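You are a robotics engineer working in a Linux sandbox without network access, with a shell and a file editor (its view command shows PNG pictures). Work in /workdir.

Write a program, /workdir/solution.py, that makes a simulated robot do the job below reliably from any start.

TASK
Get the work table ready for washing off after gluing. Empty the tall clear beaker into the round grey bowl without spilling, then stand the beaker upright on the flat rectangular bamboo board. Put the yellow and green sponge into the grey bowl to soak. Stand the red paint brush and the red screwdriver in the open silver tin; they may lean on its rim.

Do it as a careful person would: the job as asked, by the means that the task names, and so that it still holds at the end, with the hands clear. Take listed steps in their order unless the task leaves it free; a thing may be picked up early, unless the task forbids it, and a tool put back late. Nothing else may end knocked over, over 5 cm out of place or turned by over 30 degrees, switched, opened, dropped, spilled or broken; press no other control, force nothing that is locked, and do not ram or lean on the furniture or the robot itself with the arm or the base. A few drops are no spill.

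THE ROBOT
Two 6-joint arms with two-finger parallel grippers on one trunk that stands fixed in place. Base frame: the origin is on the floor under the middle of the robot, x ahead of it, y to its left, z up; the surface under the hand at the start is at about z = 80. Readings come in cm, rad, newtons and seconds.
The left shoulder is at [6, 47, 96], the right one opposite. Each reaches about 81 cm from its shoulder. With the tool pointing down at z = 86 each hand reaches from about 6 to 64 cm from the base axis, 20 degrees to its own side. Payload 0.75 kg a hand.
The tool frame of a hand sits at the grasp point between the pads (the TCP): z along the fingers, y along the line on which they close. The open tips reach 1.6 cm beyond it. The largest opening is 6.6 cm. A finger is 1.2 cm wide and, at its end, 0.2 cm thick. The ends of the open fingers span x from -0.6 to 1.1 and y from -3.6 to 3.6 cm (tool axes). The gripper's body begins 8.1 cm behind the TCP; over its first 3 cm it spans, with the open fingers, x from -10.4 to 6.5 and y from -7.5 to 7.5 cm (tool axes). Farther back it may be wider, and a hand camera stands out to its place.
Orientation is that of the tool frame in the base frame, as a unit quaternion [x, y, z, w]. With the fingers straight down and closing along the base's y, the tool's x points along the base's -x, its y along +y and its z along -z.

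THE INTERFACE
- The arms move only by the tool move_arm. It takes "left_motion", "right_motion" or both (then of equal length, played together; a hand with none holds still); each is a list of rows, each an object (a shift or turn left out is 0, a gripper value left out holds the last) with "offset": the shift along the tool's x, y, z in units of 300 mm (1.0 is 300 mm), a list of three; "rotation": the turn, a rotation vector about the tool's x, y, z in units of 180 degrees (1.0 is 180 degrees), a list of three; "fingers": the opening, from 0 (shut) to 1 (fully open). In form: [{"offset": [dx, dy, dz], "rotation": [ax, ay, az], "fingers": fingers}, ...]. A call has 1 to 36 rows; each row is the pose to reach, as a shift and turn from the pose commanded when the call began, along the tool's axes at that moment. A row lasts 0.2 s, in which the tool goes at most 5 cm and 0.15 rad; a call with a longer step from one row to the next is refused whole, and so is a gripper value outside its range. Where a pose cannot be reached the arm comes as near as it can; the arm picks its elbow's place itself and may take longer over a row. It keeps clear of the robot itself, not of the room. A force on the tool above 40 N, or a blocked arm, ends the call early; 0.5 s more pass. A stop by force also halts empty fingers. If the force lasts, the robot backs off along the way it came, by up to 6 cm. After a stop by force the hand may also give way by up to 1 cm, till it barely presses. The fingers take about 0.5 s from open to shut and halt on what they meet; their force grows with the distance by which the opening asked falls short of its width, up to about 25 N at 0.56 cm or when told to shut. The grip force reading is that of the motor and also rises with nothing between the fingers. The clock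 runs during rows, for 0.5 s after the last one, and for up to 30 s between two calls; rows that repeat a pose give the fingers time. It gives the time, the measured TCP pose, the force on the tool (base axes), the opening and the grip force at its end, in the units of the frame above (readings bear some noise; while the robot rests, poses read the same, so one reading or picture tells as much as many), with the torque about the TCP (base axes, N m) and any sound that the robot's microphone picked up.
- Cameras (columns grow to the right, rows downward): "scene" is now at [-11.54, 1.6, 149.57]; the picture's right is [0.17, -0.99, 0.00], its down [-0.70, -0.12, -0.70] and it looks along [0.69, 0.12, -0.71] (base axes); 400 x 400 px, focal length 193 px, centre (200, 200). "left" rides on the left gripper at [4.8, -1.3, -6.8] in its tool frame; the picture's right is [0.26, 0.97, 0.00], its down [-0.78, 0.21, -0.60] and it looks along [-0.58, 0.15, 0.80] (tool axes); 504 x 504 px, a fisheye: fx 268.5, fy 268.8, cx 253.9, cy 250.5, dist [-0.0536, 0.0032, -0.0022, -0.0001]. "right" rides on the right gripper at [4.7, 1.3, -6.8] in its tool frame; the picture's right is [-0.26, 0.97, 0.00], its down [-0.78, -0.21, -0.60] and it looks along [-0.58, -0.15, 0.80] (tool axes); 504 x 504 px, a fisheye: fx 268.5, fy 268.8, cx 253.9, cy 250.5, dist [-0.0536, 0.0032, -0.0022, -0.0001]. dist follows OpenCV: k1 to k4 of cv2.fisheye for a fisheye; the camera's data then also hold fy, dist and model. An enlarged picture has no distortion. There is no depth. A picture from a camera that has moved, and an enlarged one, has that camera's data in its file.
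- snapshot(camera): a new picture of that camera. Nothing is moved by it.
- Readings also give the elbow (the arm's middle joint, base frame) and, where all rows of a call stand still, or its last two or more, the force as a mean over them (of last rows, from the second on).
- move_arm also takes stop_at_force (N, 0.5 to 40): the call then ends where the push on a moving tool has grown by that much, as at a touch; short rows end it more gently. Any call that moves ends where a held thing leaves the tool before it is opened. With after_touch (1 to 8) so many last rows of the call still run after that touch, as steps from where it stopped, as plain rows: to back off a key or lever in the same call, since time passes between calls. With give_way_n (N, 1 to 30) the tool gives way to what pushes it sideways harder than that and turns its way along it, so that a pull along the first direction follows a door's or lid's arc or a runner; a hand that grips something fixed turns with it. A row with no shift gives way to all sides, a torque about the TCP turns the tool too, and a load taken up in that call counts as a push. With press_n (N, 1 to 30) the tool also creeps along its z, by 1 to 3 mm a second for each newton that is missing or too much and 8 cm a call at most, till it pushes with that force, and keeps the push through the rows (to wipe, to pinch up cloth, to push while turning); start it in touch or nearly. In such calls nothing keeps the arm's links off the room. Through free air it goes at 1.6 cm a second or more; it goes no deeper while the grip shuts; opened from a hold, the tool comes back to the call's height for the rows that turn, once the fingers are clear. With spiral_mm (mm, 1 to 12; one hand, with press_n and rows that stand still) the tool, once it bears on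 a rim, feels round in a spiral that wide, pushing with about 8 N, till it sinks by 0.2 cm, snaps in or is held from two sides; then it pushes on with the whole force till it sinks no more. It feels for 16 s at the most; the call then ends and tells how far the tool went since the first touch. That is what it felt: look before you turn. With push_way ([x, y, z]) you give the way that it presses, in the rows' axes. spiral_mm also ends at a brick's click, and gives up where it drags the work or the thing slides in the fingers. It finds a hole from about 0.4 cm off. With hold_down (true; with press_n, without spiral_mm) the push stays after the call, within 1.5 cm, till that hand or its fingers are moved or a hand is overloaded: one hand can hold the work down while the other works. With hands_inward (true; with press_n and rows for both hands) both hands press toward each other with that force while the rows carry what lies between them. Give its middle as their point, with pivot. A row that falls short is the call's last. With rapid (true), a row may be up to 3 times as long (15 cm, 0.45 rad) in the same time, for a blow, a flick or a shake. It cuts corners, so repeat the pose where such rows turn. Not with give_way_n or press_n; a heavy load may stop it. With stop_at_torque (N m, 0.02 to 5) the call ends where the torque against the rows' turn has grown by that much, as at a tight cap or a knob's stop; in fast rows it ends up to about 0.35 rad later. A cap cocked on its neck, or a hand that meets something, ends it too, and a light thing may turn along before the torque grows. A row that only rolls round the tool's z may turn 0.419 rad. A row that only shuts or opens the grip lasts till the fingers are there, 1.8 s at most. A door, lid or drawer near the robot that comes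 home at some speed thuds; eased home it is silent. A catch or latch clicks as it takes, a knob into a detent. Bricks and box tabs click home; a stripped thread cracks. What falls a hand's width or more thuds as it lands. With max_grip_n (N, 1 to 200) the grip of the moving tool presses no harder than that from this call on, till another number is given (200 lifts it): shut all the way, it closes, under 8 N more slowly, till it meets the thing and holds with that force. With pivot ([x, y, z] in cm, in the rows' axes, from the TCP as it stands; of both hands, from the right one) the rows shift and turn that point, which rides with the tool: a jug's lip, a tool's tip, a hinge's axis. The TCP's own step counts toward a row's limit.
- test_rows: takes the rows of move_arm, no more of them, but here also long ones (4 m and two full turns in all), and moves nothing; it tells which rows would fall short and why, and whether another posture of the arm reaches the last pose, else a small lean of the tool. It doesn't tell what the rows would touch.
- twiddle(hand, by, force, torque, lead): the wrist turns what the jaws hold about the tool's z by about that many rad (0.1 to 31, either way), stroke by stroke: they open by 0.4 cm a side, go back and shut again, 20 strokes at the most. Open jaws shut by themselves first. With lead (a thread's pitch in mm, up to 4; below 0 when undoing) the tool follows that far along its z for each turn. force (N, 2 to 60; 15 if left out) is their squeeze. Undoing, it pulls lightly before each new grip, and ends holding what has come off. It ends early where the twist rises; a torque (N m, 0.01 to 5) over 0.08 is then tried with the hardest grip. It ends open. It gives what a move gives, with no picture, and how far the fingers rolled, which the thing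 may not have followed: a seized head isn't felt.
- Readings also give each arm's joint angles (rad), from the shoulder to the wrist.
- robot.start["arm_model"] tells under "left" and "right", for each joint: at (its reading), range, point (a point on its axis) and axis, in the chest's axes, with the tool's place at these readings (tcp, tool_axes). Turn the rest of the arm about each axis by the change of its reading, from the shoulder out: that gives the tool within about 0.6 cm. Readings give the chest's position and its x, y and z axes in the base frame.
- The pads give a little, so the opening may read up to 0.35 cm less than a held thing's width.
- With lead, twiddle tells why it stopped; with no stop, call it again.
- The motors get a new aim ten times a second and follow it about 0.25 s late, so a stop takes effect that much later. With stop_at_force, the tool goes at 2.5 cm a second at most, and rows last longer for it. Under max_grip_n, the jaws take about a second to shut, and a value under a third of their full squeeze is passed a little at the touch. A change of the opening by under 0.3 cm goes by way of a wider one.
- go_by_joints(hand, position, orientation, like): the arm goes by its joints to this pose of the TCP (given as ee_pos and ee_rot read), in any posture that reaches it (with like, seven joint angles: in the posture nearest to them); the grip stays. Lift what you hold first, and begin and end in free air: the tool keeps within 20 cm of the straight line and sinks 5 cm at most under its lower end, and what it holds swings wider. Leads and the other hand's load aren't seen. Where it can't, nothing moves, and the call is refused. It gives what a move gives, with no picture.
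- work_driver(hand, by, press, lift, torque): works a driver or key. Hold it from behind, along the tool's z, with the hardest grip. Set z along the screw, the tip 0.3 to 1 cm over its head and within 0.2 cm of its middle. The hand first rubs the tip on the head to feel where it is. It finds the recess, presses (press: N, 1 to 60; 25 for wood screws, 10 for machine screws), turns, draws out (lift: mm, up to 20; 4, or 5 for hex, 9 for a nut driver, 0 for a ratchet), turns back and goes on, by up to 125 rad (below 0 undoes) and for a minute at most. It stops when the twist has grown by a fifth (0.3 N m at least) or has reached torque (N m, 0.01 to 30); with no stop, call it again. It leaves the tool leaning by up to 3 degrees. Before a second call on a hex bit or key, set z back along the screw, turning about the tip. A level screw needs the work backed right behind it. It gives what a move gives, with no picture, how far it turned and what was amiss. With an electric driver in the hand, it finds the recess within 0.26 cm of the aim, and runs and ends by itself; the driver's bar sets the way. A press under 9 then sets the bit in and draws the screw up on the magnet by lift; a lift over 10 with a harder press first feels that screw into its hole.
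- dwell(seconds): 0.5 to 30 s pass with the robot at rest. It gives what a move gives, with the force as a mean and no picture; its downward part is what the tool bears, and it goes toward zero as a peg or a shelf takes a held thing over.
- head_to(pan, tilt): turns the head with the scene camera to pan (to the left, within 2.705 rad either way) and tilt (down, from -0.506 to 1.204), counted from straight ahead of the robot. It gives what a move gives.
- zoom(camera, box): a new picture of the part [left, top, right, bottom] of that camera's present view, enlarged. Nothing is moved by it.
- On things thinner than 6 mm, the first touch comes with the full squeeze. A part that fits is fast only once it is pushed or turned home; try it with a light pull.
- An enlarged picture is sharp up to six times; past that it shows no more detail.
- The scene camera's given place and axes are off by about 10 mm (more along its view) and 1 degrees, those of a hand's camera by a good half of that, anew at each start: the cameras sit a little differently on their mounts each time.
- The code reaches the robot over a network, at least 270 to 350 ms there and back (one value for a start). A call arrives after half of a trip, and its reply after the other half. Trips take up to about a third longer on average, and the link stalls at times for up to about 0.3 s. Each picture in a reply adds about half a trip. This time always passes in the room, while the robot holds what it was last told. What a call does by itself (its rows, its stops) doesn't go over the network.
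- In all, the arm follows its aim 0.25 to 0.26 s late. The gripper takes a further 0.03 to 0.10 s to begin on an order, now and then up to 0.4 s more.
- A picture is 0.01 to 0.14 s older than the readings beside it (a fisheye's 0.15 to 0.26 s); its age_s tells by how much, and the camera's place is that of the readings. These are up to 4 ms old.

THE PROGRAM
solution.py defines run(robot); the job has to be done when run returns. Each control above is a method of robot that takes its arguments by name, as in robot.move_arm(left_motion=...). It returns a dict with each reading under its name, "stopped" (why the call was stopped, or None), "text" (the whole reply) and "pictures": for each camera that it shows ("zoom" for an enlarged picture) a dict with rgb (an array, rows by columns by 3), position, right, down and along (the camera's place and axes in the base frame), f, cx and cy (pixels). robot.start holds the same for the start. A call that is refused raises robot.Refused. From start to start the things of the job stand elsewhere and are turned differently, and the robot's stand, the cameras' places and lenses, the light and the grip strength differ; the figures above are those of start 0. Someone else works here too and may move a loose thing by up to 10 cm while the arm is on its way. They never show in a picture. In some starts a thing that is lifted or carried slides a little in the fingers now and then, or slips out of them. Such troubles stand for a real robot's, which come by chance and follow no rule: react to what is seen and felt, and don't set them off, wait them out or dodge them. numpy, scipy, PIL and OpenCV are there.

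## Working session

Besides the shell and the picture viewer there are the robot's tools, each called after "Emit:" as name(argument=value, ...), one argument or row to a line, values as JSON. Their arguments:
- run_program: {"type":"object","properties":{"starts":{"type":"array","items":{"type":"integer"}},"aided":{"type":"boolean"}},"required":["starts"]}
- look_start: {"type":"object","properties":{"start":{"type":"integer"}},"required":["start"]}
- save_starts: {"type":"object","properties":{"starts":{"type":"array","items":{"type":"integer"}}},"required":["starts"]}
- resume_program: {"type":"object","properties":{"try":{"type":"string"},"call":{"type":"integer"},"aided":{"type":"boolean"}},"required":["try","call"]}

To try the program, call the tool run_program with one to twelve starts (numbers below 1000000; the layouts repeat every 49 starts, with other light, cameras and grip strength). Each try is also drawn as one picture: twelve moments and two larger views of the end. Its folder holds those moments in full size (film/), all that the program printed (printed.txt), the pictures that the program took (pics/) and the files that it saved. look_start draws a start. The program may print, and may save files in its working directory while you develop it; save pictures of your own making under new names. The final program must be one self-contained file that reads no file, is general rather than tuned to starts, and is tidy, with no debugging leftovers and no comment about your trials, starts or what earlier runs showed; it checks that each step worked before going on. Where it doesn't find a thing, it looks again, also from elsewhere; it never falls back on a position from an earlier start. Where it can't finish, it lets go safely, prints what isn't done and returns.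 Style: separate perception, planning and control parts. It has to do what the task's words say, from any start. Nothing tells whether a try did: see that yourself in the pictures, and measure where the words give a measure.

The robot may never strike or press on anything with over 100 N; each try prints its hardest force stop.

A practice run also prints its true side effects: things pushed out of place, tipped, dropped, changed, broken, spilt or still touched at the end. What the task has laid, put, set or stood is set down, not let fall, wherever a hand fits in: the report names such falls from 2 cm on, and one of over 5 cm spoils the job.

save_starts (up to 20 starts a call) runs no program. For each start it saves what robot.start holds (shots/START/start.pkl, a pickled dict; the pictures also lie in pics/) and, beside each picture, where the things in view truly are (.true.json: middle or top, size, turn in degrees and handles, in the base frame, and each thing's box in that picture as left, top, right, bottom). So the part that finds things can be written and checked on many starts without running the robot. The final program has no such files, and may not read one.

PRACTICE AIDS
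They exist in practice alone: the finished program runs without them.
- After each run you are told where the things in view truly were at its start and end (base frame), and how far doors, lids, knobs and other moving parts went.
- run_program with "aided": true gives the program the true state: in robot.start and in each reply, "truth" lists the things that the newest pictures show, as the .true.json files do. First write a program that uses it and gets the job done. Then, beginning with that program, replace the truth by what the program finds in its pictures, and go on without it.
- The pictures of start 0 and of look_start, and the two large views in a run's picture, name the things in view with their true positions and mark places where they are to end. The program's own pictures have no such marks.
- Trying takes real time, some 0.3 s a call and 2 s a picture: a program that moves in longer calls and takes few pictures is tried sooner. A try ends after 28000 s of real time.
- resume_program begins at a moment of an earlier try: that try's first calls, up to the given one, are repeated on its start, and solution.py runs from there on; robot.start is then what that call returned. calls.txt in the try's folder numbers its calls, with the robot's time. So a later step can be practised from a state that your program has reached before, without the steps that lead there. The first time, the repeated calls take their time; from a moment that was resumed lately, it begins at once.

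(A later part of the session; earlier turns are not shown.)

```bash
cd /workdir && cat src/e_z_eyes.py src/f_plan.py
```

```text
class Eyes:
    """Takes the pictures, and turns them into views in which the robot's own arms are masked."""
    TILES = [(49.0, y, TABLE) for y in (45, 15, -15, -45)]

    def __init__(self, robot, arms):
        self.robot = robot
        self.arms = arms
        self.wide = self.fix = self.cast = None
        self.first_pose = {arm.side: (arm.tcp, arm.axes) for arm in arms}
        self.hand_pictures = {arm.side: [robot.start["pictures"][arm.side]] for arm in arms}

    def turn_head(self, pan, tilt):
        self.robot.head_to(pan=pan, tilt=tilt)
        self.wide = Camera(self.robot.snapshot(camera="scene")["pictures"]["scene"])
        self.fix = calibrate_head({arm.side: self.zoom((2, 40 * arm.model.mirror, 83), 0.33) for arm in self.arms})

    def enlarge(self, camera, whole, pixel, half):
        u, v = np.clip(pixel, half, np.array(whole["rgb"].shape[1::-1]) - half).astype(int).tolist()
        return self.robot.zoom(camera=camera, box=[u - half, v - half, u + half, v + half])["pictures"]["zoom"]

    def zoom(self, point, spread):
        return self.enlarge("scene", self.wide.picture, self.wide.project(point), int(spread * self.wide.focal[0]))

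    @staticmethod
    def masked(view, arms):
        for arm in arms:
            middles, radii = arm.model.balls(arm.q, arm.width)
            view.block(middles, 1.25 * radii + 0.7)
        return view

    def head_views(self, points, spread=0.25):
        pictures = [self.zoom(point, spread) for point in points]
        if self.cast is None:
            self.cast = colour_cast([picture["rgb"] for picture in pictures])
        return [self.masked(View(Camera(picture, self.fix), self.cast), self.arms) for picture in pictures]

    def hand_view(self, arm):
        """The view between a hand's fully open fingers, true to their tips; None if these aren't made out."""
        picture = self.robot.snapshot(camera=arm.side)["pictures"][arm.side]
        self.hand_pictures[arm.side].append(picture)
        found = calibrate_hand(self.hand_pictures[arm.side], arm.tcp, arm.axes)
        if found is None:
            return None
        view = View(Camera(picture, found[0]), colour_cast([picture["rgb"]]))
        view.unblocked[found[1]] = 0
        return view

    def side_views(self, arm, point, landmark):
        """A hand camera's enlarged view of a point, turned true by a known thing in it; none if that isn't seen."""
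        mount = self.hand_pictures[arm.side][0]
        tcp, axes = self.first_pose[arm.side]
        pixel = Camera(mount).project(tcp + axes @ arm.axes.T @ (point - arm.tcp))
        picture = self.enlarge(arm.side, mount, pixel, 115)
        view = self.masked(View(Camera(picture), colour_cast([picture["rgb"]])), [arm])

        def sighting(change):
            view.camera = Camera(picture, np.array([0, 0, *change]))
            return view.compare(landmark)

        start = max((np.array([0, x, y, 0]) * DEG for x, y in product(np.arange(-9, 10, 1.5), repeat=2)),
                    key=lambda change: sighting(change).score)
        best = start + climb(lambda change: sighting(start + change).score, [0.8, DEG, DEG, 3 * DEG], 5)
        if sighting(best).score < 0.6:
            return []
        return [self.masked(view, [other for other in self.arms if other is not arm])]


def sight_near(view, thing, shift, turn):
    """The best sighting of a thing free in space, which is likely within `shift` and `turn` of its pose."""
    spread = np.concatenate([shift, turn])

    def moved(change):
        return thing.nudged(thing.axes @ change[:3], thing.axes @ change[3:])

    def score(change):
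        return view.compare(moved(change)).score - 0.004 * np.log1p((change / spread) ** 2).sum()

    return view.compare(moved(climb(score, spread, 5)))


def compare_in(views, thing):
    """One sighting from several views, each counting as far as it shows the thing."""
    sightings = [view.compare(thing) for view in views]
    seen = sum(sighting.seen for sighting in sightings)
    return Sighting(thing, sum(s.match * s.seen for s in sightings) / (seen + 1e-6), seen / len(views))


def sight_held(views, load, tcp, axes):
    """Where a held tool is: the hand is not quite where it reads, and the tool may have slid or swung."""
    spread = np.array([0.7, 0.5, 0.5, 3 * DEG, 6 * DEG, 4 * DEG])

    def moved(change):
        turn = turn_of(change[3:])
        return Thing(load.name, turn @ load.middle + change[:3], turn @ load.axes).in_room(tcp, axes)

    def score(change):
        return compare_in(views, moved(change)).score - 0.008 * np.log1p((change / spread) ** 2).sum()

    starts = [np.array([slide, 0, out, 0, swing * DEG, 0])
              for slide, out, swing in product((-1.2, 0, 1.2), (-0.7, 0, 0.7), range(-36, 37, 6))]
    ends = [start + climb(lambda change: score(start + change), spread, 4)
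            for start in sorted(starts, key=score)[-2:]]
    return compare_in(views, moved(max(ends, key=score)))


def sight_in_tin(views, name, tin):
    """The best sighting of a tool that stands on the tin's floor and leans on its rim."""
    length, _, thickness = MODELS[name].size

    def standing(toward, back, aside, spin):
        foot = at_height(tin.middle + rot_z(toward) @ np.clip([-back, aside, 0], -3.2, 3.2), TABLE + 0.2)
        rest = at_height(tin.middle + heading(toward) * (tin.half[0] - 0.4 - thickness / 2), tin.top)
        way = unit(rest - foot)
        axes = rot_z(bearing(way)) @ rot_y(np.pi / 2 + np.arccos(way[2])) @ rot_x(spin)
        return compare_in(views, Thing(name, foot + way * length / 2, axes))

    starts = product(np.arange(0, 360, 15) * DEG, (-1.5, 0, 1.5, 3), (0,), (0, np.pi / 2))
    starts = sorted(map(np.array, starts), key=lambda start: -standing(*start).score)[:4]
    return max((standing(*start + climb(lambda change: standing(*start + change).score, [0.15, 0.8, 0.8, 0.4], 3))
                for start in starts), key=lambda sighting: sighting.score)


def share_of_bowl(view, bowl):
    """How much of the bowl's opening shows the sponge's colours."""
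    radius, _, rim = bowl.half
    opening = np.zeros_like(view.unblocked)
    paint(opening, view.camera.project(bowl.place(drum(rim, radius, rim, radius))), 1)
    opening &= view.unblocked
    return ((view.colours["green"] + view.colours["yellow"]) * opening).sum() / (np.count_nonzero(opening) + 1)


def paling_by(view, beaker, board):
    """How much paler the board is seen through the empty beaker, if that stands there, than beside it."""
    top, through = np.zeros((2, *view.unblocked.shape), np.uint8)
    paint(top, view.camera.project(board.place(slab(19, 13, 0.95, 0.95, 0.1))), 1)
    paint(through, view.camera.project(beaker.skin()), 1)
    top &= view.unblocked
    tints = [view.colours["tint"][(top > 0) & (through == inside)] for inside in (1, 0)]
    return 1 - np.median(tints[0]) / np.median(tints[1]) if min(map(len, tints)) > 100 else 0.0


# ======================================================================================
# Planning
# ======================================================================================

@dataclass
class Plan:
    """Postures that lead from free air to where the hand acts."""
    arm: ArmModel
    postures: list
    cost: float
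    load: Thing                     # in the hand's frame
    width: float                    # of the open fingers

    @property
    def goal(self):
        return self.arm.pose(self.postures[-1])

    def above(self, height):
        """The postures down to this height above the goal."""
        return [q for q in self.postures if self.arm.pose(q)[0][2] > self.goal[0][2] + height - 0.01]


SHUT = {BEAKER: 0.3, SPONGE: 4.0, BRUSH: 2.0, DRIVER: 2.1}
GAPE = {BEAKER: 4.0, SPONGE: 6.6, BRUSH: 4.4, DRIVER: 4.8}
HOVER = {BEAKER: 5.0, SPONGE: 3.8, BRUSH: 3.5, DRIVER: 3.8}
POUR = ((40, 17.0), (50, 14.5), (60, 12.5), (70, 11.0), (80, 10.3), (90, 10.3), (100, 10.8), (110, 12.0))


def cheapest(options, work_out, enough=6):
    """The cheapest plan that `work_out` makes of the options, each of which begins with its least cost."""
    plans = []
    for option in sorted(options, key=lambda option: option[0]):
        if len(plans) >= enough or any(plan.cost <= option[0] for plan in plans):
            break
        plan = work_out(*option[1:])
        if plan:
            plans.append(replace(plan, cost=plan.cost + option[0]))
    return min(plans, key=lambda plan: plan.cost, default=None)


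def stepped(arm, start, end, shift, turn):
    """Postures from one to the next, so close that the tool moves and turns by no more than given."""
    poses = [arm.pose(q) for q in np.linspace(start, end, 7)]
    count = 6 * max(max(np.linalg.norm(a[0] - b[0]) / shift, np.linalg.norm(vector_of(a[1].T @ b[1])) / turn)
                    for a, b in zip(poses, poses[1:]))
    return list(np.linspace(start, end, max(int(np.ceil(count - 0.05)), 1) + 1)[1:])


def rim_grips(beaker):
    """Ways to pinch the beaker's rim, as cost, TCP, tool axes and load."""
    for yaw, side, lean in product(np.arange(0, 360, 15) * DEG, (-1, 1), (0, 10, -10, 20, -20, 30, -30)):
        axes = rot_z(yaw) @ rot_y(np.pi - lean * DEG)
        tcp = at_height(beaker.middle + side * 4.35 * axes[:, 1], beaker.top - 1.7)
        yield abs(lean) / 8, tcp, axes, beaker.in_hand(tcp, axes)


def flat_grips(thing):
    """Ways to grip a lying thing across its length, as cost, TCP, tool axes and load."""
    if thing.name == SPONGE:
        spots, turns, depth = (0, 1.3, -1.3, 2.2, -2.2), (0, 180), thing.top - 2.5
    else:
        spots, turns, depth = (-4.8,), (0, 10, -10), TABLE + 0.1
    tips = np.array(list(product((-0.6, 1.1), np.array([-0.5, 0.5]) * GAPE[thing.name], [ArmModel.TIP])))
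    for spot, turn, lean, cant in product(spots, turns, range(-42, 43, 6), (0, 6, -6, 12, -12)):
        square = rot_z(np.pi * (turn != 180)) @ rot_y(np.pi - lean * DEG)
        askew = wrap(turn * DEG, np.pi)
        axes = rot_z(thing.yaw + askew) @ rot_x(cant * DEG) @ square
        point = thing.place([spot, 0, 0])
        tcp = at_height(point - axes @ [0.25, 0, 0.8], depth - (tips @ axes[2]).min())
        held = (rot_z(thing.yaw) @ square).T @ thing.axes
        load = Thing(thing.name, axes.T @ (point - tcp) * [1, 0, 1] - held[:, 0] * spot, held)
        yield abs(lean) / 10 + abs(cant) / 3 + abs(askew) * 5 + abs(spot - spots[0]) * 0.4, tcp, axes, load


class Planner:
    """Finds grips, and ways to move them, that keep clear of what stands on the table."""

    def __init__(self, scene, arms):
        self.scene = scene
        self.arms = arms

    def clearance(self, arm, postures, width, load=None, spare=None, low=True):
        """The least gap to anything. Fingers and load may touch `spare` and, if `low`, the table."""
        balls = [arm.balls(q, width) for q in postures]
        middles, radii = np.array([middle for middle, _ in balls]), balls[0][1]
        working = np.arange(len(radii)) < 10
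        if load is not None:
            skin = np.array([load.in_room(*arm.pose(q)).skin() for q in postures])
            middles = np.concatenate([middles, skin], axis=1)
            radii = np.append(radii, np.zeros(skin.shape[1]))
            working = np.append(working, np.ones(skin.shape[1], bool))
        gaps = np.where(working & low, np.inf, middles[..., 2] - self.scene.floor(middles))
        for name, thing in self.scene.things.items():
            if load is None or name != load.name:
                gaps = np.minimum(gaps, np.where(working & (name == spare), np.inf, thing.distance(middles)))
        return float((gaps - radii).min())

    @staticmethod
    def column(arm, tcp, axes, straight, rise):
        """Postures from `rise` above a pose down to it, the last `straight` cm plumb; or None."""
        heights = [*np.arange(rise, straight + 0.5, -2.0), *np.linspace(straight, 0, int(straight / 1.3) + 2)]
        postures = []
        for height in heights[::-1]:
            point = tcp + height * UP
            postures.insert(0, arm.joints(arm.drawn_in(point, axes), axes))
            if postures[0] is None or (height <= straight and np.any(arm.drawn_in(point, axes) != point)):
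                return None
        return postures

    def rated(self, arm, postures, load, gap, least=0.3):
        """A plan that costs the more the tighter it fits and the nearer the wrist is to its stops."""
        if gap < least:
            return None
        strain = ramp(np.abs(postures).max(0)[[3, 5]], np.array([0.8, 2.85]), np.array([1.5, 3.0])).sum()
        return Plan(arm, postures, 4 * ramp(gap, 2.2, 0) ** 2 + strain, load, GAPE[load.name])

    def route(self, arm, start, end, width, load):
        """Postures that join two in free air, going no higher than it takes to pass everything."""
        def raised(q, height):
            tcp, axes = arm.pose(q)
            return arm.joints(arm.drawn_in(tcp + height * UP, axes), axes) if height else q

        wanted = min(3.0, self.clearance(arm, [start, end], width, load, low=False) - 0.3)
        tried = []
        for first, last in sorted(product((0, 4, 8, 12, 18), repeat=2), key=sum):
            corners = [start, raised(start, first), raised(end, last), end]
            if all(q is not None for q in corners):
                way = [q for a, b in zip(corners, corners[1:]) for q in stepped(arm, a, b, 2.0, 0.15)]
                tried.append((self.clearance(arm, way, width, load, low=False), corners[1:]))
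                if tried[-1][0] >= wanted:
                    break
        gap, corners = max(tried, key=lambda way: way[0])
        if gap < min(wanted, 1.0):
            raise Trouble("there is no free way for the arm")
        return corners

    def pick(self, thing, use):
        """The best grip, by either hand, for which `use(arm, load)` finds a plan too."""
        def work_out(arm, tcp, axes, load):
            postures = self.column(arm, tcp, axes, HOVER[thing.name], 11.0)
            if postures is None:
                return None
            gap = min(self.clearance(arm, postures, GAPE[thing.name], spare=thing.name),
                      self.clearance(arm, postures[:-2], SHUT[thing.name], load) + 1.0)
            plan = self.rated(arm, postures, load, gap)
            key = (arm.side, *load.middle.round(1), *load.axes[:, 0 if load.model.period else 2].round(2))
            if plan and key not in sequels:
                sequels[key] = use(arm, load)
            if not plan or not sequels[key]:
                return None
            roll = abs(postures[0][5] - sequels[key].postures[0][5])
            return replace(plan, cost=plan.cost + sequels[key].cost + 0.1 * roll)

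        sequels = {}
        grips = rim_grips(thing) if thing.name == BEAKER else flat_grips(thing)
        return cheapest([(cost, arm, *grip) for (cost, *grip), arm in product(grips, self.arms)], work_out, 40)

    def pour(self, arm, load):
        """Tip the beaker toward the robot with its lip, opposite the fingers, low over the bowl."""
        side = np.sign(load.middle[1])
        lip = load.place(UP * load.half) + [0, side * load.half[0], 0]
        bowl = self.scene.things[BOWL].middle
        aim = bowl + 1.6 * heading(bearing(bowl - arm.shoulder))

        def work_out(extra):
            postures = []
            for pitch, height in POUR:
                tcp, axes = self.hang(arm, lip, at_height(aim, TABLE + height + extra), pitch * DEG, -side * np.pi / 2)
                nearest = arm.drawn_in(tcp, axes)
                postures.append(arm.joints(nearest, axes))
                if postures[-1] is None or np.linalg.norm(nearest - tcp) > np.interp(pitch, (50, 60, 70), (30, 6, 3.5)):
                    return None
            return self.rated(arm, postures, load, self.clearance(arm, postures, SHUT[BEAKER], load, low=False), 1.0)

        return cheapest([(extra / 2, extra) for extra in (0, 1, 2, 3.5)], work_out)

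    @staticmethod
    def hang(arm, point, place, pitch, roll):
        """The pose in the arm's plane that brings a point of the hand's frame to a place."""
        tcp = place
        for _ in range(4):
            tcp = place - arm.in_plane(tcp, pitch, roll) @ point
        return tcp, arm.in_plane(tcp, pitch, roll)

    def set_down(self, arm, load, poses, spare=None):
        """The best way to bring a load down to one of these poses, each given with its cost."""
        def work_out(pose):
            axes = pose.axes @ load.axes.T
            postures = self.column(arm, pose.middle - axes @ load.middle, axes, 5.0, 11.0)
            if postures is None:
                return None
            gap = min(self.clearance(arm, postures, GAPE[load.name], spare=spare or load.name),
                      self.clearance(arm, postures, SHUT[load.name], load, spare) + 0.8)
            return self.rated(arm, postures, load, gap)

        return cheapest(poses, work_out, 12)

    def onto_board(self, arm, load):
        board = self.scene.things[BOARD]
        poses = []
        for x, y, roll in product((0, 2.5, -2.5, 4.5, -4.5), (0, 1.8, -1.8), np.arange(-150, 151, 15) * DEG):
            spot = board.place([x, y, 0])
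            held = load.in_room(spot, arm.in_plane(spot, 0, roll - np.sign(load.middle[1]) * np.pi / 2))
            poses.append((abs(x) / 6 + abs(y) / 2 + abs(roll) / 4, Thing.lying(BEAKER, spot, held.yaw, on=board.top)))
        return self.set_down(arm, load, poses, BOARD)

    def pour_and_stand(self, arm, load):
        pour = self.pour(arm, load)
        stand = pour and self.onto_board(arm, load)
        return stand and replace(pour, cost=pour.cost + stand.cost)

    def into_bowl(self, arm, load):
        bowl = self.scene.things[BOWL].middle
        held = load.in_room(bowl, arm.in_plane(bowl))
        poses = []
        for turn, slope in product(np.arange(-180, 180, 15) * DEG, np.array([0, 8, -8, 16, -16]) * DEG):
            flat = self.laid_flat(held, bowl, held.yaw + turn)
            pose = flat.nudged(turn=heading(flat.yaw + np.pi / 2) * slope)
            poses.append((abs(slope) * 5 + abs(turn) / 20, pose.nudged(UP * (TABLE + 0.6 - pose.skin()[:, 2].min()))))
        return self.set_down(arm, load, poses)

    @staticmethod
    def laid_flat(thing, place, yaw):
        """A thing laid on the table with the face up that is uppermost now."""
        roll = np.round(np.arctan2(thing.axes[2, 1], thing.axes[2, 2]) / (np.pi / 2)) * np.pi / 2
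        return Thing.lying(thing.name, place, yaw, roll)

    def into_tin(self, arm, load, reserve=1.5):
        """Stand a tool on its working end, leaning away from the hand so that it settles on the far rim."""
        tin = self.scene.things[TIN].middle
        tip, length = load.place([load.half[0], 0, 0]), load.axes[:, 0]
        outward = rot_z(bearing(tin - arm.shoulder))
        best_foot, best_lean = (0.0, 10) if load.name == BRUSH else (-1.6, 8)

        def work_out(foot, lean, skew):
            pitch = np.pi / 2 - lean - np.arcsin(length[2])
            tcp, axes = self.hang(arm, tip, at_height(tin + outward @ foot, TABLE + 0.7), pitch, skew - bearing(length))
            postures = self.column(arm, tcp, axes, 9.0, 11.5)
            if postures is None or np.any(arm.drawn_in(tcp + 9 * UP, axes, -reserve) != tcp + 9 * UP):
                return None
            gap = min(self.clearance(arm, postures[-1:], GAPE[load.name], spare=load.name),
                      self.clearance(arm, postures, SHUT[load.name], load))
            return self.rated(arm, postures, load, gap + 0.9, 1.1)

        offsets = (0.6,) if load.name == BRUSH else (0.8, 1.8)
        feet = [(best_foot, 0, 0)] + [r * heading(a) for r, a in product(offsets, np.arange(0, 360, 45) * DEG)]
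        return cheapest([(np.hypot(foot[0] - best_foot, foot[1]) / 5 + abs(lean - best_lean) / 12 + abs(skew) / 25,
                          np.array(foot), lean * DEG, skew * DEG)
                         for foot, lean, skew in product(feet, (best_lean, 3, -6), (0, 9, -9))], work_out, 30)

    def lookout(self, arm, point, facing):
        """A posture, well clear of everything, whose hand camera looks at a point from near a bearing."""
        def work_out(way, elevation, roll):
            axes = rot_z(way) @ rot_y(-np.pi / 2 - elevation) @ rot_z(roll) @ rot_y(8 * DEG)
            q = arm.joints(point + 36 * rot_z(way) @ rot_y(-elevation)[:, 0], axes)
            if q is None or q[0] < 0.1 or arm.chain(q)[1][0] > 52 or abs(q[4]) < 0.4:
                return None
            return self.clearance(arm, [q], ArmModel.OPEN, low=False) > 6 and Plan(arm, [q], abs(q[5]) / 20, None, 0)

        ways, rolls = np.arange(0, 360, 10) * DEG, np.arange(0, 360, 45) * DEG
        return cheapest([(abs(abs(wrap(way - facing)) - 0.7) + abs(elevation - 0.7), way, elevation, roll)
                         for way, elevation, roll in product(ways, (0.7, 0.9), rolls)], work_out, 10)

    def onto_table(self, arm, load, use=None):
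        """Lay a load on a bare patch of the table; with `use`, so that it can then be gripped for that."""
        poses = []
        for spot, turn in product(self.scene.bare_spots(), np.arange(-180, 180, 30) * DEG):
            held = load.in_room(spot, arm.in_plane(spot))
            pose = self.laid_flat(held, spot, held.yaw + turn)
            hand = pose.middle - pose.axes @ load.axes.T @ load.middle
            far = max(np.linalg.norm((hand - other.shoulder)[:2]) for other in (self.arms if use else [arm]))
            poses.append((max(far - 50, 0) / 5 + abs(turn) / 10, pose))

        def work_out(pose):
            plan = self.scene.has_room_for(pose) and self.set_down(arm, load, [(0, pose)])
            if plan and use:
                sequel = Planner(self.scene.supposing(pose), self.arms).pick(pose, use)
                return sequel and replace(plan, cost=plan.cost + sequel.cost)
            return plan

        return cheapest(poses, work_out, 3)
```

```bash
cd /workdir && cat src/g_control.py src/h_job.py
```

```text
# ======================================================================================
# Control
# ======================================================================================

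BRISK, STEADY, SLOW, POURING = (2.6, 0.11), (1.5, 0.06), (0.6, 0.04), (0.5, 0.013)     # cm and rad a row


class Arm:
    """Drives one soft arm through postures, making up for its joints' friction and sag."""

    def __init__(self, robot, side):
        self.robot = robot
        self.side = side
        self.model = ArmModel(side)
        self.read(robot.start)
        self.aim = self.q                       # the posture that the arm is meant to have
        self.command = self.tcp, self.axes      # the pose that it was last told
        self.way = np.zeros(6)                  # the direction in which each joint last turned
        self.load = None                        # what it holds, in the hand's frame
        rest = np.array([24.0, 36.0 if side == "left" else -40.0, 114.0])
        self.rest = self.model.joints(rest, self.model.in_plane(rest))

    def read(self, reply):
        self.tcp = np.array(reply[f"{self.side}_ee_pos"], float)
        self.axes = Rotation.from_quat(reply[f"{self.side}_ee_rot"]).as_matrix()
        self.q = np.delete(np.array(reply[f"{self.side}_joint angles"], float), 2)
        self.width = reply[f"{self.side}_grip_width"]
        self.squeeze = reply[f"{self.side}_grasp_force"]

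    @property
    def aimed(self):
        return self.model.pose(self.aim)

    @property
    def held(self):
        return self.load.in_room(self.tcp, self.axes)

    @property
    def empty(self):
        return self.load is None or self.width < 0.3 * SHUT[self.load.name] or self.squeeze < 1.0

    def jump(self, q):
        """Go to a posture through free air, which also makes the commanded pose known."""
        tcp, axes = self.model.pose(q)
        reply = self.robot.go_by_joints(hand=self.side, position=tcp.tolist(), like=np.insert(q, 2, 0).tolist(),
                                        orientation=Rotation.from_matrix(axes).as_quat().tolist())
        self.way, self.aim, self.command = np.sign(q - self.aim), q, (tcp, axes)
        self.check(reply)

    def lead(self, q, way):
        """How far each joint's command has to be ahead of its aim."""
        tcp, axes = self.model.pose(q)
        reach = np.linalg.norm((tcp - 12 * axes[:, 2] - self.model.shoulder)[:2])
        friction = np.array([4, 8 + 0.32 * reach, 11, 4, 5, 4]) / 1000
        sag = np.array([0, 0.78 * (reach - 14), 7, -3, 1, 0]) / 1000
        return friction * way - sag

    def play(self, postures, fingers=None, **options):
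        """Send a row for each posture, and one more where the shoulder turns back."""
        states = [(self.aim, self.way)]
        for q in postures:
            aim, way = states[-1]
            turned = np.clip(way + (q - aim) / 0.004, -1, 1)
            if abs(turned[1] - way[1]) > 0.8:
                states.append((aim, way + 0.65 * (turned - way)))
            states.append((q, turned))
        for first in range(1, len(states), 36):
            batch, (origin, frame) = states[first:first + 36], self.command
            commands = [self.model.pose(q + self.lead(q, way)) for q, way in batch]
            rows = [{"offset": (frame.T @ (tcp - origin) / 30).tolist(),
                     "rotation": (vector_of(frame.T @ axes) / np.pi).tolist(),
                     **({} if fingers is None else {"fingers": float(fingers)})} for tcp, axes in commands]
            reply = self.robot.move_arm(**{f"{self.side}_motion": rows}, **options)
            (self.aim, self.way), self.command = batch[-1], commands[-1]
            self.check(reply)

    def check(self, reply):
        self.read(reply)
        astray = np.linalg.norm(self.tcp - self.aimed[0])
        if reply["stopped"] or "out of reach" in reply["text"]:
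            self.aim, self.command = self.q, (self.tcp, self.axes)
            raise Trouble(f"the {self.side} arm stopped: {reply['stopped'] or 'out of reach'}")
        if astray > 3:
            raise Trouble(f"the {self.side} hand is {astray:.1f} cm from where it was sent")
        if self.load is not None and self.empty:
            raise Trouble(f"the {self.load.name} is no longer between the fingers")

    def move(self, postures, pace, width=None):
        """Go through these postures; the fingers open to `width` on the way."""
        fine = np.array([self.aim] + [q for a, b in zip([self.aim, *postures], postures)
                                      for q in stepped(self.model, a, b, pace[0] / 4, pace[1] / 4)])
        rows = np.linspace(0, len(fine) - 1, (len(fine) + 2) // 4 + 1)[1:].round().astype(int)
        self.play(list(fine[rows]), None if width is None else width / ArmModel.OPEN)

    def shift(self, offset, pace=SLOW):
        """Move the hand in a line, swinging it along with the arm and drawing it in where it leaves its reach."""
        tcp, axes = self.aimed
        postures = []
        for share in np.linspace(0, 1, int(np.linalg.norm(offset) / 2) + 2)[1:]:
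            point = tcp + share * offset
            swung = rot_z(bearing(point - self.model.shoulder) - bearing(tcp - self.model.shoulder)) @ axes
            postures.append(self.model.joints(self.model.drawn_in(point, swung, 0.5), swung))
            if postures[-1] is None:
                raise Trouble(f"the {self.side} arm is at the end of its travel")
        self.move(postures, pace)

    def touch_down(self, depth):
        """Sink in short steps, by `depth` at most, till the hand stops following. Tells whether it did."""
        usual = self.tcp[2] - self.aimed[0][2]
        for _ in range(int(round(depth / 0.3))):
            self.shift(-0.3 * UP, (0.15, 0.04))
            lag = self.tcp[2] - self.aimed[0][2]
            if lag > usual + 0.33:
                return True
            usual = min(usual + 0.03, lag)
        return False

    def grip(self, load):
        """Shut the fingers on a thing: hard, or on the sponge just enough to dent it."""
        width, force = (2.9, 7) if load.name == SPONGE else (0.0, 200)
        self.play([self.aim] * 5, width / ArmModel.OPEN, max_grip_n=force)
        self.play([self.aim] * 2)
        self.load = load
        if self.empty:
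            raise Trouble(f"the fingers shut without the {load.name} between them")

    def open(self, width):
        """Let go, easing the fingers apart."""
        self.load = None
        self.play([self.aim] * 2, min(self.width + 0.8, width) / ArmModel.OPEN)
        self.play([self.aim] * 3, width / ArmModel.OPEN, max_grip_n=200)


# ======================================================================================
# The job
# ======================================================================================

class Job:
    TRIES = 5

    def __init__(self, robot):
        self.robot = robot
        self.arms = {side: Arm(robot, side) for side in ("left", "right")}
        self.eyes = Eyes(robot, list(self.arms.values()))
        self.scene = Scene()
        self.planner = Planner(self.scene, [arm.model for arm in self.arms.values()])

    # ---- looking ----

    def look(self, points):
        """Look at these places and bring the scene up to date. Gives the views and what has moved."""
        views = self.eyes.head_views(points)
        return views, self.scene.update(views, [arm.held for arm in self.arms.values() if arm.load])

    def survey(self):
        self.scene.map_table(self.look(Eyes.TILES)[0])

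    def need(self, *names):
        """See to it that these things are found, looking again with the arms aside and the head turned."""
        for head in (None, None, (0.12, 0.95), (-0.12, 0.95), (0.0, 1.0)):
            if all(name in self.scene.things for name in names):
                return
            for arm in self.arms.values():
                self.step_aside(arm)
            if head:
                self.eyes.turn_head(*head)
            self.survey()
        missing = [name for name in names if name not in self.scene.things]
        if missing:
            raise Trouble("not found: the " + " and the ".join(missing))

    def unmoved(self, name):
        """Whether this thing and its neighbours are still where the plan takes them to be."""
        return not self.look([self.scene.things[name].middle])[1]

    # ---- moving ----

    def other(self, arm):
        return self.arms["right" if arm.side == "left" else "left"]

    def travel(self, arm, q, width=None):
        way = self.planner.route(arm.model, arm.aim, q, width or arm.width, arm.load)
        arm.move(way, STEADY if arm.load else BRISK, width)

    def step_aside(self, arm):
        """Take an arm out of the view of the table; a load keeps its slant."""
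        if arm.load is None:
            goal = arm.rest
        else:
            tcp, axes = arm.model.pose(np.append(arm.rest[0], arm.aim[1:]))
            goal = arm.model.joints(arm.model.pose(arm.rest)[0] + at_height(ArmModel.HAND * axes[:, 2], 0), axes)
        if goal is not None and np.abs(goal - arm.aim).max() > 0.01:
            self.travel(arm, goal, None if arm.load else ArmModel.OPEN)

    def bring(self, arm, use, target):
        """Carry the load to the first posture of its plan, following the target if that is moved."""
        for _ in range(self.TRIES):
            self.need(target)
            plan = use(arm.model, arm.load)
            if plan is None:
                raise Trouble(f"the {target} can't be reached with the {arm.load.name} as it is held")
            self.travel(arm, plan.postures[0])
            if self.unmoved(target):
                return plan
        raise Trouble(f"the {target} keeps moving")

    def take(self, name, use):
        """Get a thing into a hand in a way that suits `use`, laying it down elsewhere first if need be."""
        def nearer(model, load):
            return self.planner.onto_table(model, load, use)

        for _ in range(2 * self.TRIES):
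            for arm in self.arms.values():
                if arm.load and use(arm.model, arm.load):
                    return arm
                if arm.load:
                    self.lay_down(arm, nearer(arm.model, arm.load))
            self.need(name)
            thing = self.scene.things[name]
            plan = self.planner.pick(thing, use) or self.planner.pick(thing, nearer)
            if plan is None:
                raise Trouble(f"there is no free grip on the {name}")
            self.pick_up(thing, plan)
        raise Trouble(f"the {name} keeps moving")

    def pick_up(self, thing, plan):
        """Grip and lift a thing, unless something is seen to have moved on the way to it."""
        arm, name = self.arms[plan.arm.side], thing.name
        self.step_aside(self.other(arm))
        high = plan.above(HOVER[name])
        self.travel(arm, high[0], plan.width)
        if not self.unmoved(name):
            return
        if name == SPONGE:
            self.eyes.hand_view(arm)
        arm.move(high[1:], STEADY)
        if not self.unmoved(name) or (name == SPONGE and not self.straddle(arm, thing)):
            arm.move(high[::-1], STEADY)
            return
        drop = (plan.goal[0][2] - arm.aimed[0][2]) * UP
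        if name in (BRUSH, DRIVER):
            arm.shift(drop + 1.2 * UP)
            arm.touch_down(2.4)
        else:
            arm.shift(drop)
        arm.grip(plan.load)
        del self.scene.things[name]
        arm.shift(HOVER[name] * UP)
        arm.move(high[-2::-1], STEADY)

    def straddle(self, arm, thing):
        """Centre the fingertips over a thing that only just fits between them. Tells whether it is there."""
        for look in range(6):
            view = self.eyes.hand_view(arm)
            if view is None:
                break
            seen = sight_near(view, view.refine(thing, 2).thing, [0.8, 0.8, 0.4], np.array([3, 3, 5]) * DEG)
            across = heading(seen.thing.yaw + np.pi / 2)
            top = seen.thing.place(thing.axes.T @ UP * (thing.top - thing.middle[2]))
            gap = top - arm.tcp - ArmModel.TIP * arm.axes[:, 2]
            if seen.match < 0.35 or abs(gap @ across) > 2:
                return False
            room = -gap[2] - abs(arm.axes[2, 1]) * ArmModel.OPEN / 2
            if abs(gap @ across) < 0.1 + 0.02 * look and room < 1.1:
                break
            arm.shift(gap @ across * across * (0.7 if look else 1) - np.clip(room - 0.7, 0.05, 0.8) * UP)
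        return True

    def let_go(self, arm, plan, press):
        """Lower the load by its plan till it rests (`press` cm beyond at most) and open. Gives its pose."""
        goal = arm.load.in_room(*plan.goal)
        nose = [goal.half[0], 0, 0] if goal.axes[2, 0] < -0.7 else [0, 0, 0]
        for height in (10.3, 9.4, 7.0, 4.0, 1.5) if any(nose) else (5.0, 1.5):
            drift = at_height(goal.place(nose) - arm.held.place(nose), 0)
            arm.shift(drift * (np.linalg.norm(drift) > 0.2) + (plan.goal[0][2] + height - arm.aimed[0][2]) * UP)
        arm.touch_down(arm.tcp[2] - plan.goal[0][2] + press)
        thing = self.scene.things[arm.load.name] = arm.held
        arm.open(plan.width)
        return thing

    def lay_down(self, arm, plan):
        if plan is None:
            raise Trouble(f"there is no free place to lay the {arm.load.name} down")
        self.travel(arm, plan.postures[0])
        thing = self.let_go(arm, plan, 0.6)
        self.scene.things[thing.name] = self.planner.laid_flat(thing, thing.middle, thing.yaw)
        arm.move(plan.postures[-2::-1], STEADY)
        self.step_aside(arm)
        del self.scene.things[thing.name]
        self.survey()

    def confirm(self, arm, name, holder, check):
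        """Check in a picture that a thing is where it was put, with the arm aside if it is not seen at once."""
        self.scene.stowed[name] = holder
        for _ in range(2):
            views, _ = self.look([self.scene.things[holder].middle])
            if holder in self.scene.things and check(views[0], self.scene.things[holder]):
                return
            self.step_aside(arm)
            self.need(holder)
        del self.scene.stowed[name], self.scene.things[name]
        raise Trouble(f"the {name} is not seen at the {holder}")

    # ---- the steps ----

    def get_ready(self):
        for arm in self.arms.values():
            arm.jump(arm.rest)
        self.eyes.turn_head(0.0, 1.0)
        self.survey()

    def empty_beaker(self):
        self.need(BOWL, BOARD)
        arm = self.take(BEAKER, self.planner.pour_and_stand)
        plan = self.bring(arm, self.planner.pour, BOWL)
        arm.move(plan.postures[1:3], SLOW)
        if not self.unmoved(BOWL):
            arm.move(plan.postures[1::-1], SLOW)
            raise Trouble("the bowl was moved")
        arm.move(plan.postures[3:], POURING)
        arm.play([arm.aim] * 10)
        upended = arm.held.axes[2, 2] < -0.2
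        arm.move(plan.postures[-2::-1], (1.0, 0.05))
        if not upended:
            raise Trouble("the beaker was not tipped far enough to run empty")

    def stand_beaker(self):
        arm = self.take(BEAKER, self.planner.onto_board)
        plan = self.bring(arm, self.planner.onto_board, BOARD)
        self.let_go(arm, plan, 1.2)
        arm.move(plan.postures[-2::-1], (1.0, 0.05))
        self.confirm(arm, BEAKER, BOARD, lambda view, board: paling_by(view, self.scene.things[BEAKER], board) > 0.12)

    def soak_sponge(self):
        self.need(BOWL)
        arm = self.take(SPONGE, self.planner.into_bowl)
        plan = self.bring(arm, self.planner.into_bowl, BOWL)
        self.let_go(arm, plan, 0.0)
        arm.move(plan.postures[-2::-1], STEADY)
        self.confirm(arm, SPONGE, BOWL, lambda view, bowl: share_of_bowl(view, bowl) > 0.12)

    def stand_tool(self, name):
        def tin_views(height):
            tin = self.scene.things[TIN]
            views = self.eyes.head_views([tin.middle + height * UP], 0.18)
            views += self.eyes.side_views(watcher, tin.middle + 8 * UP, tin) if post else []
            for view in views:
                view.leave_out([self.scene.things[other] for other, holder in self.scene.stowed.items()
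                                if holder == TIN and other != name], wall_of=tin)
            return views

        def in_tin(_, tin):
            seen = sight_in_tin(tin_views(6), name, tin)
            self.scene.things[name] = seen.thing
            return seen.match > 0.45 and seen.seen > 0.15

        self.need(TIN)
        arm = self.take(name, self.planner.into_tin)
        watcher = self.other(arm)
        self.bring(arm, self.planner.into_tin, TIN)
        post = self.planner.lookout(watcher.model, self.scene.things[TIN].middle + 8 * UP, bearing(arm.axes[:, 2]))
        if post:
            self.travel(watcher, post.postures[0], ArmModel.OPEN)
        seen = sight_held(tin_views(12), arm.load, arm.tcp, arm.axes)
        if seen.match > 0.5 and seen.seen > 0.3:
            arm.load = seen.thing.in_hand(arm.tcp, arm.axes)
        plan = self.bring(arm, lambda model, load: self.planner.into_tin(model, load, 0.0), TIN)
        self.let_go(arm, plan, 0.3)
        arm.shift(-5 * unit(arm.axes[:, 2] - 0.3 * UP))
        arm.shift(10 * UP, STEADY)
        self.confirm(arm, name, TIN, in_tin)

    # ---- when a step fails ----

    def recover(self):
        """Get the hands up and free, and find out anew what lies where."""
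        for arm in self.arms.values():
            if arm.empty and np.abs(arm.aim - arm.rest).max() > 0.01:
                if arm.load:
                    arm.open(GAPE[arm.load.name])
                arm.shift(np.clip(TABLE + 20 - arm.tcp[2], 0, 11) * UP, STEADY)
                self.step_aside(arm)
        if self.eyes.fix is not None:
            self.survey()

    def attempt(self, action):
        try:
            action()
            return True
        except (Trouble, self.robot.Refused) as trouble:
            print(f"Trouble: {trouble}.")
            return False

    def clear_hand(self, arm):
        if arm.load:
            self.lay_down(arm, self.planner.onto_table(arm.model, arm.load))
        self.step_aside(arm)

    def run(self):
        steps = [("look over the table", self.get_ready),
                 ("empty the beaker into the bowl", self.empty_beaker),
                 ("stand the beaker on the board", self.stand_beaker),
                 ("put the sponge into the bowl", self.soak_sponge),
                 ("stand the paint brush in the tin", lambda: self.stand_tool(BRUSH)),
                 ("stand the screwdriver in the tin", lambda: self.stand_tool(DRIVER))]
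        tries = 0
        while steps and tries < self.TRIES:
            if self.attempt(steps[0][1]):
                steps, tries = steps[1:], 0
            else:
                tries += 1
                self.attempt(self.recover)
        for arm in self.arms.values():
            self.attempt(lambda: self.clear_hand(arm))
        print("Not done: " + "; ".join(title for title, _ in steps) + "." if steps else "The job is done.")


def run(robot):
    Job(robot).run()
```

```bash
cd /workdir && cat dev/trace.py tr.sh build.sh dev/sub.py
```

```text
# ---------------- development trace (not part of the final program) ----------------
import sys as _sys, time as _time
np.set_printoptions(precision=2, suppress=True, linewidth=200)
_L = open("trace.txt", "w")
def _say(*a): print(*a, file=_L, flush=True)
_N = [0]; _T = {}
_TN={BEAKER:'tall plastic beaker',BOWL:'grey water bowl',BOARD:'bamboo panel',SPONGE:'sponge',BRUSH:'paint brush',TIN:'brush tin',DRIVER:'red screwdriver'}
def _true(n):
    t=_T.get(_TN[n]); return t and (t['centre'],t.get('yaw'),t.get('tilt'),t.get('foot_top_z'))
def _tiperr(th):
    t=_T.get(_TN[th.name])
    if not t or th.name not in (BRUSH, DRIVER): return ''
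    d=rot_z(t['yaw']*DEG)@rot_y(min(t['tilt'],180-t['tilt'])*DEG)[:,0]
    return 'err mid %s tip %s'%((th.middle-t['centre']).round(1),(th.place([th.half[0],0,0])-t['centre']-d*th.half[0]).round(1))
def _draw(view, things, tag):
    im = view.camera.rgb[..., ::-1].copy(); im[..., 0][view.unblocked == 0] |= 64
    for t in things:
        for c, p in t.model.parts:
            cv2.polylines(im, [cv2.convexHull(np.round(np.clip(view.camera.project(t.place(p)), -4000, 4000) * 16).astype(np.int32))], True, (255, 255, 0), 1, cv2.LINE_AA, 4)
    _N[0] += 1; cv2.imwrite("v%02d_%s.jpg" % (_N[0], tag), im); return "v%02d" % _N[0]
def _wrap(owner, name, after, before=None):
    get = owner.get if isinstance(owner, dict) else lambda n: getattr(owner, n)
    old = get(name)
    def new(*a, **k):
        if before: before(*a, **k)
        r = old(*a, **k)
        if after: after(r, *a, **k)
        return r
    owner.__setitem__(name, new) if isinstance(owner, dict) else setattr(owner, name, new)
def _stack():
    f, out = _sys._getframe(2), []
    while f and f.f_code.co_name != "attempt":
        if f.f_code.co_name not in ("new", "play", "<lambda>", "check"): out.append(f.f_code.co_name)
        f = f.f_back
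    return "<".join(out[:3])
def _chk(s, r):
    s.read(r); p, R = s.aimed
    extra = [l for l in r['text'].split('\n') if not l.startswith(('left_', 'right_', 'chest', 'head', 'clock', 'left joints', 'right joints'))]
    _say("  m", s.side[0], r['clock'], _stack(), p.round(1), 'err', (s.tcp - p).round(2), 'F', np.round(r[s.side + '_wrist_force']), 'w', s.width, r[s.side + '_grasp_force'], 'q', s.q[3:].round(2), r['stopped'] or '', extra or '')
_wrap(Arm, "check", None, _chk)
def _upd(r, s, views, held=()):
    _say("look", _stack(), [_draw(v, list(s.things.values()) + list(held), "look") for v in views][0], [(n, s.things[n].middle.round(1).tolist(), round(s.things[n].yaw / DEG)) if n in s.things else (n, None) for n in r] or '')
    for t in held: _T and _say("   held", t.name, t.middle, _true(t.name))
_wrap(Scene, "update", _upd)
def _sight(tag):
    def f(r, view, *a): _say(tag, [_draw(v, [r.thing], tag) for v in (view if isinstance(view, list) else [view])], r.thing.name, 'match %.2f seen %.2f' % (r.match, r.seen), r.thing.middle.round(1), 'tilt %.0f' % (np.arccos(r.thing.axes[2, 2] if tag == 'near' else -r.thing.axes[2, 0]) / DEG), ('tip shift', r.thing.place([7,0,0]) - a[0].in_room(*a[1:]).place([7,0,0])) if tag == 'held' else '', _tiperr(r.thing))
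    return f
for _n, _t in (("sight_near", "near"), ("sight_held", "held"), ("sight_in_tin", "tin")): _wrap(globals(), _n, _sight(_t))
for _n in ("share_of_bowl", "paling_by"): _wrap(globals(), _n, lambda r, *a, n=_n: _say(n, round(float(r), 2)))
_wrap(globals(), "calibrate_head", lambda r, *a: np.save("fix.npy", r))
_wrap(globals(), "calibrate_hand", lambda r, *a: r is None and _say("no hand calibration"))
_wrap(Arm, "touch_down", lambda r, s, d: _say("touch", r, s.tcp[2], s.load and round(s.held.skin()[:, 2].min(), 2)))
_wrap(Job, "pick_up", None, lambda s, t, p: _say("PICK", t.name, p.arm.side, 'cost %.1f' % p.cost, 'lean', (np.arcsin(p.arm.pose(p.postures[-1])[1][2, :2]) / DEG).round()))
_wrap(Trouble, "__init__", lambda r, s, m: _say("TROUBLE", m))
class _Spy:
    def __init__(s, r): s._r = r
    def __getattr__(s, n):
        v = getattr(s._r, n)
        if n not in ("zoom", "snapshot"): return v
        def call(**k):
            r = v(**k); _T.update({t['name']: t for t in r.get('truth') or []}); return r
        return call
_run = run
def run(robot): _run(_Spy(robot))
#!/bin/sh
# compact trace: everything but moves and plain looks
for d in "$@"; do echo "== $d $(tail -1 $d/printed.txt)"; grep -v '^  m \|^   held\|^look .* v[0-9]* $\|get_ready' $d/trace.txt | sed 's/  */ /g; s/array//; s/look look<//' | cut -c1-210; done
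#!/bin/sh
cd /workdir; cat src/*.py > solution.py; [ "$1" = final ] || cat dev/trace.py $1 >> solution.py; python3 -m py_compile solution.py && wc -l solution.py
def sub(f,*pairs):
    f='/workdir/src/'+f;s=open(f).read()
    for a,b in zip(pairs[::2],pairs[1::2]):
        assert s.count(a)==1,(s.count(a),a)
        s=s.replace(a,b)
    open(f,'w').write(s)
def between(f,a,b,new):
    f='/workdir/src/'+f;s=open(f).read();assert s.count(a)==1,(s.count(a),a)
    i=s.index(a);j=s.index(b,i+1) if b else len(s);open(f,'w').write(s[:i]+new+s[j:])
```

```bash
cd /workdir && ./build.sh && ls runs | tail -5; nproc
```

```text
1588 solution.py
010_start146
011_start0
012_start0
012_start12
012_start38
2
```

Emit:
run_program(
  starts=[0,12,38],
  aided=true,
)

```text
start 0: the program ran to its end; ended at 224 s after 211 calls; force stops 0; side effects: sponge was let fall 4 cm into its place; picture: runs/013_start0/film.png
truly, at the start (base frame, cm): tall plastic beaker middle [40.8, 30.7, 86.0], turned -91.0 degrees; grey water bowl middle [55.0, 30.0, 83.0], turned -90.0 degrees; bamboo panel middle [38.3, 47.9, 80.9], turned -96.0 degrees; sponge middle [40.1, 19.5, 81.6]; paint brush middle [45.4, -6.9, 80.6], turned 2.0 degrees; brush tin middle [51.3, 10.6, 84.2], turned 75.0 degrees; red screwdriver middle [50.1, -29.6, 81.1], turned -86.0 degrees
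truly, at the end (base frame, cm): tall plastic beaker middle [38.5, 47.8, 87.9], turned -64.0 degrees; grey water bowl middle [55.0, 30.0, 83.0], turned -90.0 degrees; bamboo panel middle [38.3, 47.9, 80.9], turned -96.0 degrees; sponge middle [55.2, 30.2, 83.6]; paint brush middle [45.4, -6.9, 80.6], turned 2.0 degrees; brush tin middle [51.3, 10.6, 84.2], turned 75.0 degrees; red screwdriver middle [50.1, -29.6, 81.1], turned -86.0 degrees
truly, parts that move: long trigger clamp release button slides from 0 (shut) to 5 (open) mm: -0 at the start, -0 to -0 on the way, -0 at the end; long trigger clamp trigger turns from 0 (shut) to 22 (open) degrees: -0 at the start, -0 to -0 on the way, -0 at the end; green trigger clamp jaw slides from 0 (shut) to 150 (open) mm: 120 at the start, 120 to 120 on the way, 120 at the end; green trigger clamp trigger turns from 0 (shut) to 22 (open) degrees: -0 at the start, -0 to -0 on the way, -0 at the end; green trigger clamp release button slides from 0 (shut) to 5 (open) mm: -0 at the start, -0 to -0 on the way, -0 at the end; front parallel clamp handle turns from -2880 (shut) to 2880 (open) degrees: 0 at the start, 0 to 0 on the way, 0 at the end; long trigger clamp jaw slides from 0 (shut) to 610 (open) mm: 444.8 at the start, 444.8 to 444.8 on the way, 444.8 at the end; front parallel clamp release button slides from 0 (shut) to 5 (open) mm: -0 at the start, -0 to -0 on the way, -0 at the end
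Trouble: the sponge is no longer between the fingers.
Trouble: not found: the sponge.
Trouble: not found: the sponge.
Trouble: not found: the sponge.
Trouble: not found: the sponge.
Not done: put the sponge into the bowl; stand the paint brush in the tin; stand the screwdriver in the tin.

start 12: the simulator could not run this start; take another

start 38: the program ran to its end; ended at 240 s after 219 calls; force stops 0; side effects: none; picture: runs/013_start38/film.png
truly, at the start (base frame, cm): tall plastic beaker middle [37.2, 15.3, 86.0], turned -82.0 degrees; grey water bowl middle [55.0, 20.0, 83.0], turned -90.0 degrees; bamboo panel middle [44.9, 39.3, 80.9], turned 14.0 degrees; sponge middle [51.9, -2.6, 81.6]; paint brush middle [37.7, -8.0, 80.6], turned -112.0 degrees; brush tin middle [51.8, -17.2, 84.2], turned 153.0 degrees; grey sander stand middle [71.8, 171.6, 37.5], turned -90.0 degrees; red screwdriver middle [48.8, -29.2, 81.1], turned -16.0 degrees; short walnut brace middle [65.0, -32.0, 81.5], turned -74.0 degrees; blue shop rag middle [70.1, -49.3, 80.1], its own corners [[58.3, -40.7, 80.1], [60.9, -60.0, 80.1], [80.4, -57.5, 80.2], [77.9, -38.3, 80.2]], 100% lying open
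truly, at the end (base frame, cm): tall plastic beaker middle [44.9, 38.8, 87.9], turned -45.0 degrees; grey water bowl middle [54.9, 20.6, 83.0], turned -89.0 degrees; bamboo panel middle [44.9, 39.3, 80.9], turned 14.0 degrees; sponge middle [54.6, 20.6, 82.0]; paint brush middle [37.7, -8.0, 80.6], turned -112.0 degrees; brush tin middle [51.8, -17.2, 84.2], turned 153.0 degrees; red screwdriver middle [48.8, -29.2, 81.1], turned -16.0 degrees; front parallel clamp handle middle [31.5, 62.6, 84.4], turned to 0.0 degrees (shut -2880.0, open 2880.0); side parallel clamp jaw middle [22.1, 72.2, 88.6], slid to 62.63 (shut 0.0, open 66.0)
truly, parts that move: long trigger clamp jaw slides from 0 (shut) to 610 (open) mm: 444.8 at the start, 444.8 to 444.8 on the way, 444.8 at the end; front parallel clamp handle turns from -2880 (shut) to 2880 (open) degrees: 0 at the start, 0 to 0 on the way, 0 at the end; front parallel clamp release button slides from 0 (shut) to 5 (open) mm: -0 at the start, -0 to -0 on the way, -0 at the end; side parallel clamp release button slides from 0 (shut) to 5 (open) mm: -0 at the start, -0 to -0 on the way, -0 at the end; side parallel clamp jaw slides from 0 (shut) to 660 (open) mm: 626.3 at the start, 626.3 to 626.3 on the way, 626.3 at the end; green trigger clamp jaw slides from 0 (shut) to 150 (open) mm: 120 at the start, 120 to 120 on the way, 120 at the end; green trigger clamp trigger turns from 0 (shut) to 22 (open) degrees: -0 at the start, -0 to -0 on the way, -0 at the end; green trigger clamp release button slides from 0 (shut) to 5 (open) mm: -0 at the start, -0 to -0 on the way, -0 at the end
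Trouble: the sponge is not seen at the bowl.
Trouble: not found: the sponge.
Trouble: not found: the sponge.
Trouble: not found: the sponge.
Trouble: not found: the sponge.
Not done: put the sponge into the bowl; stand the paint brush in the tin; stand the screwdriver in the tin.
```

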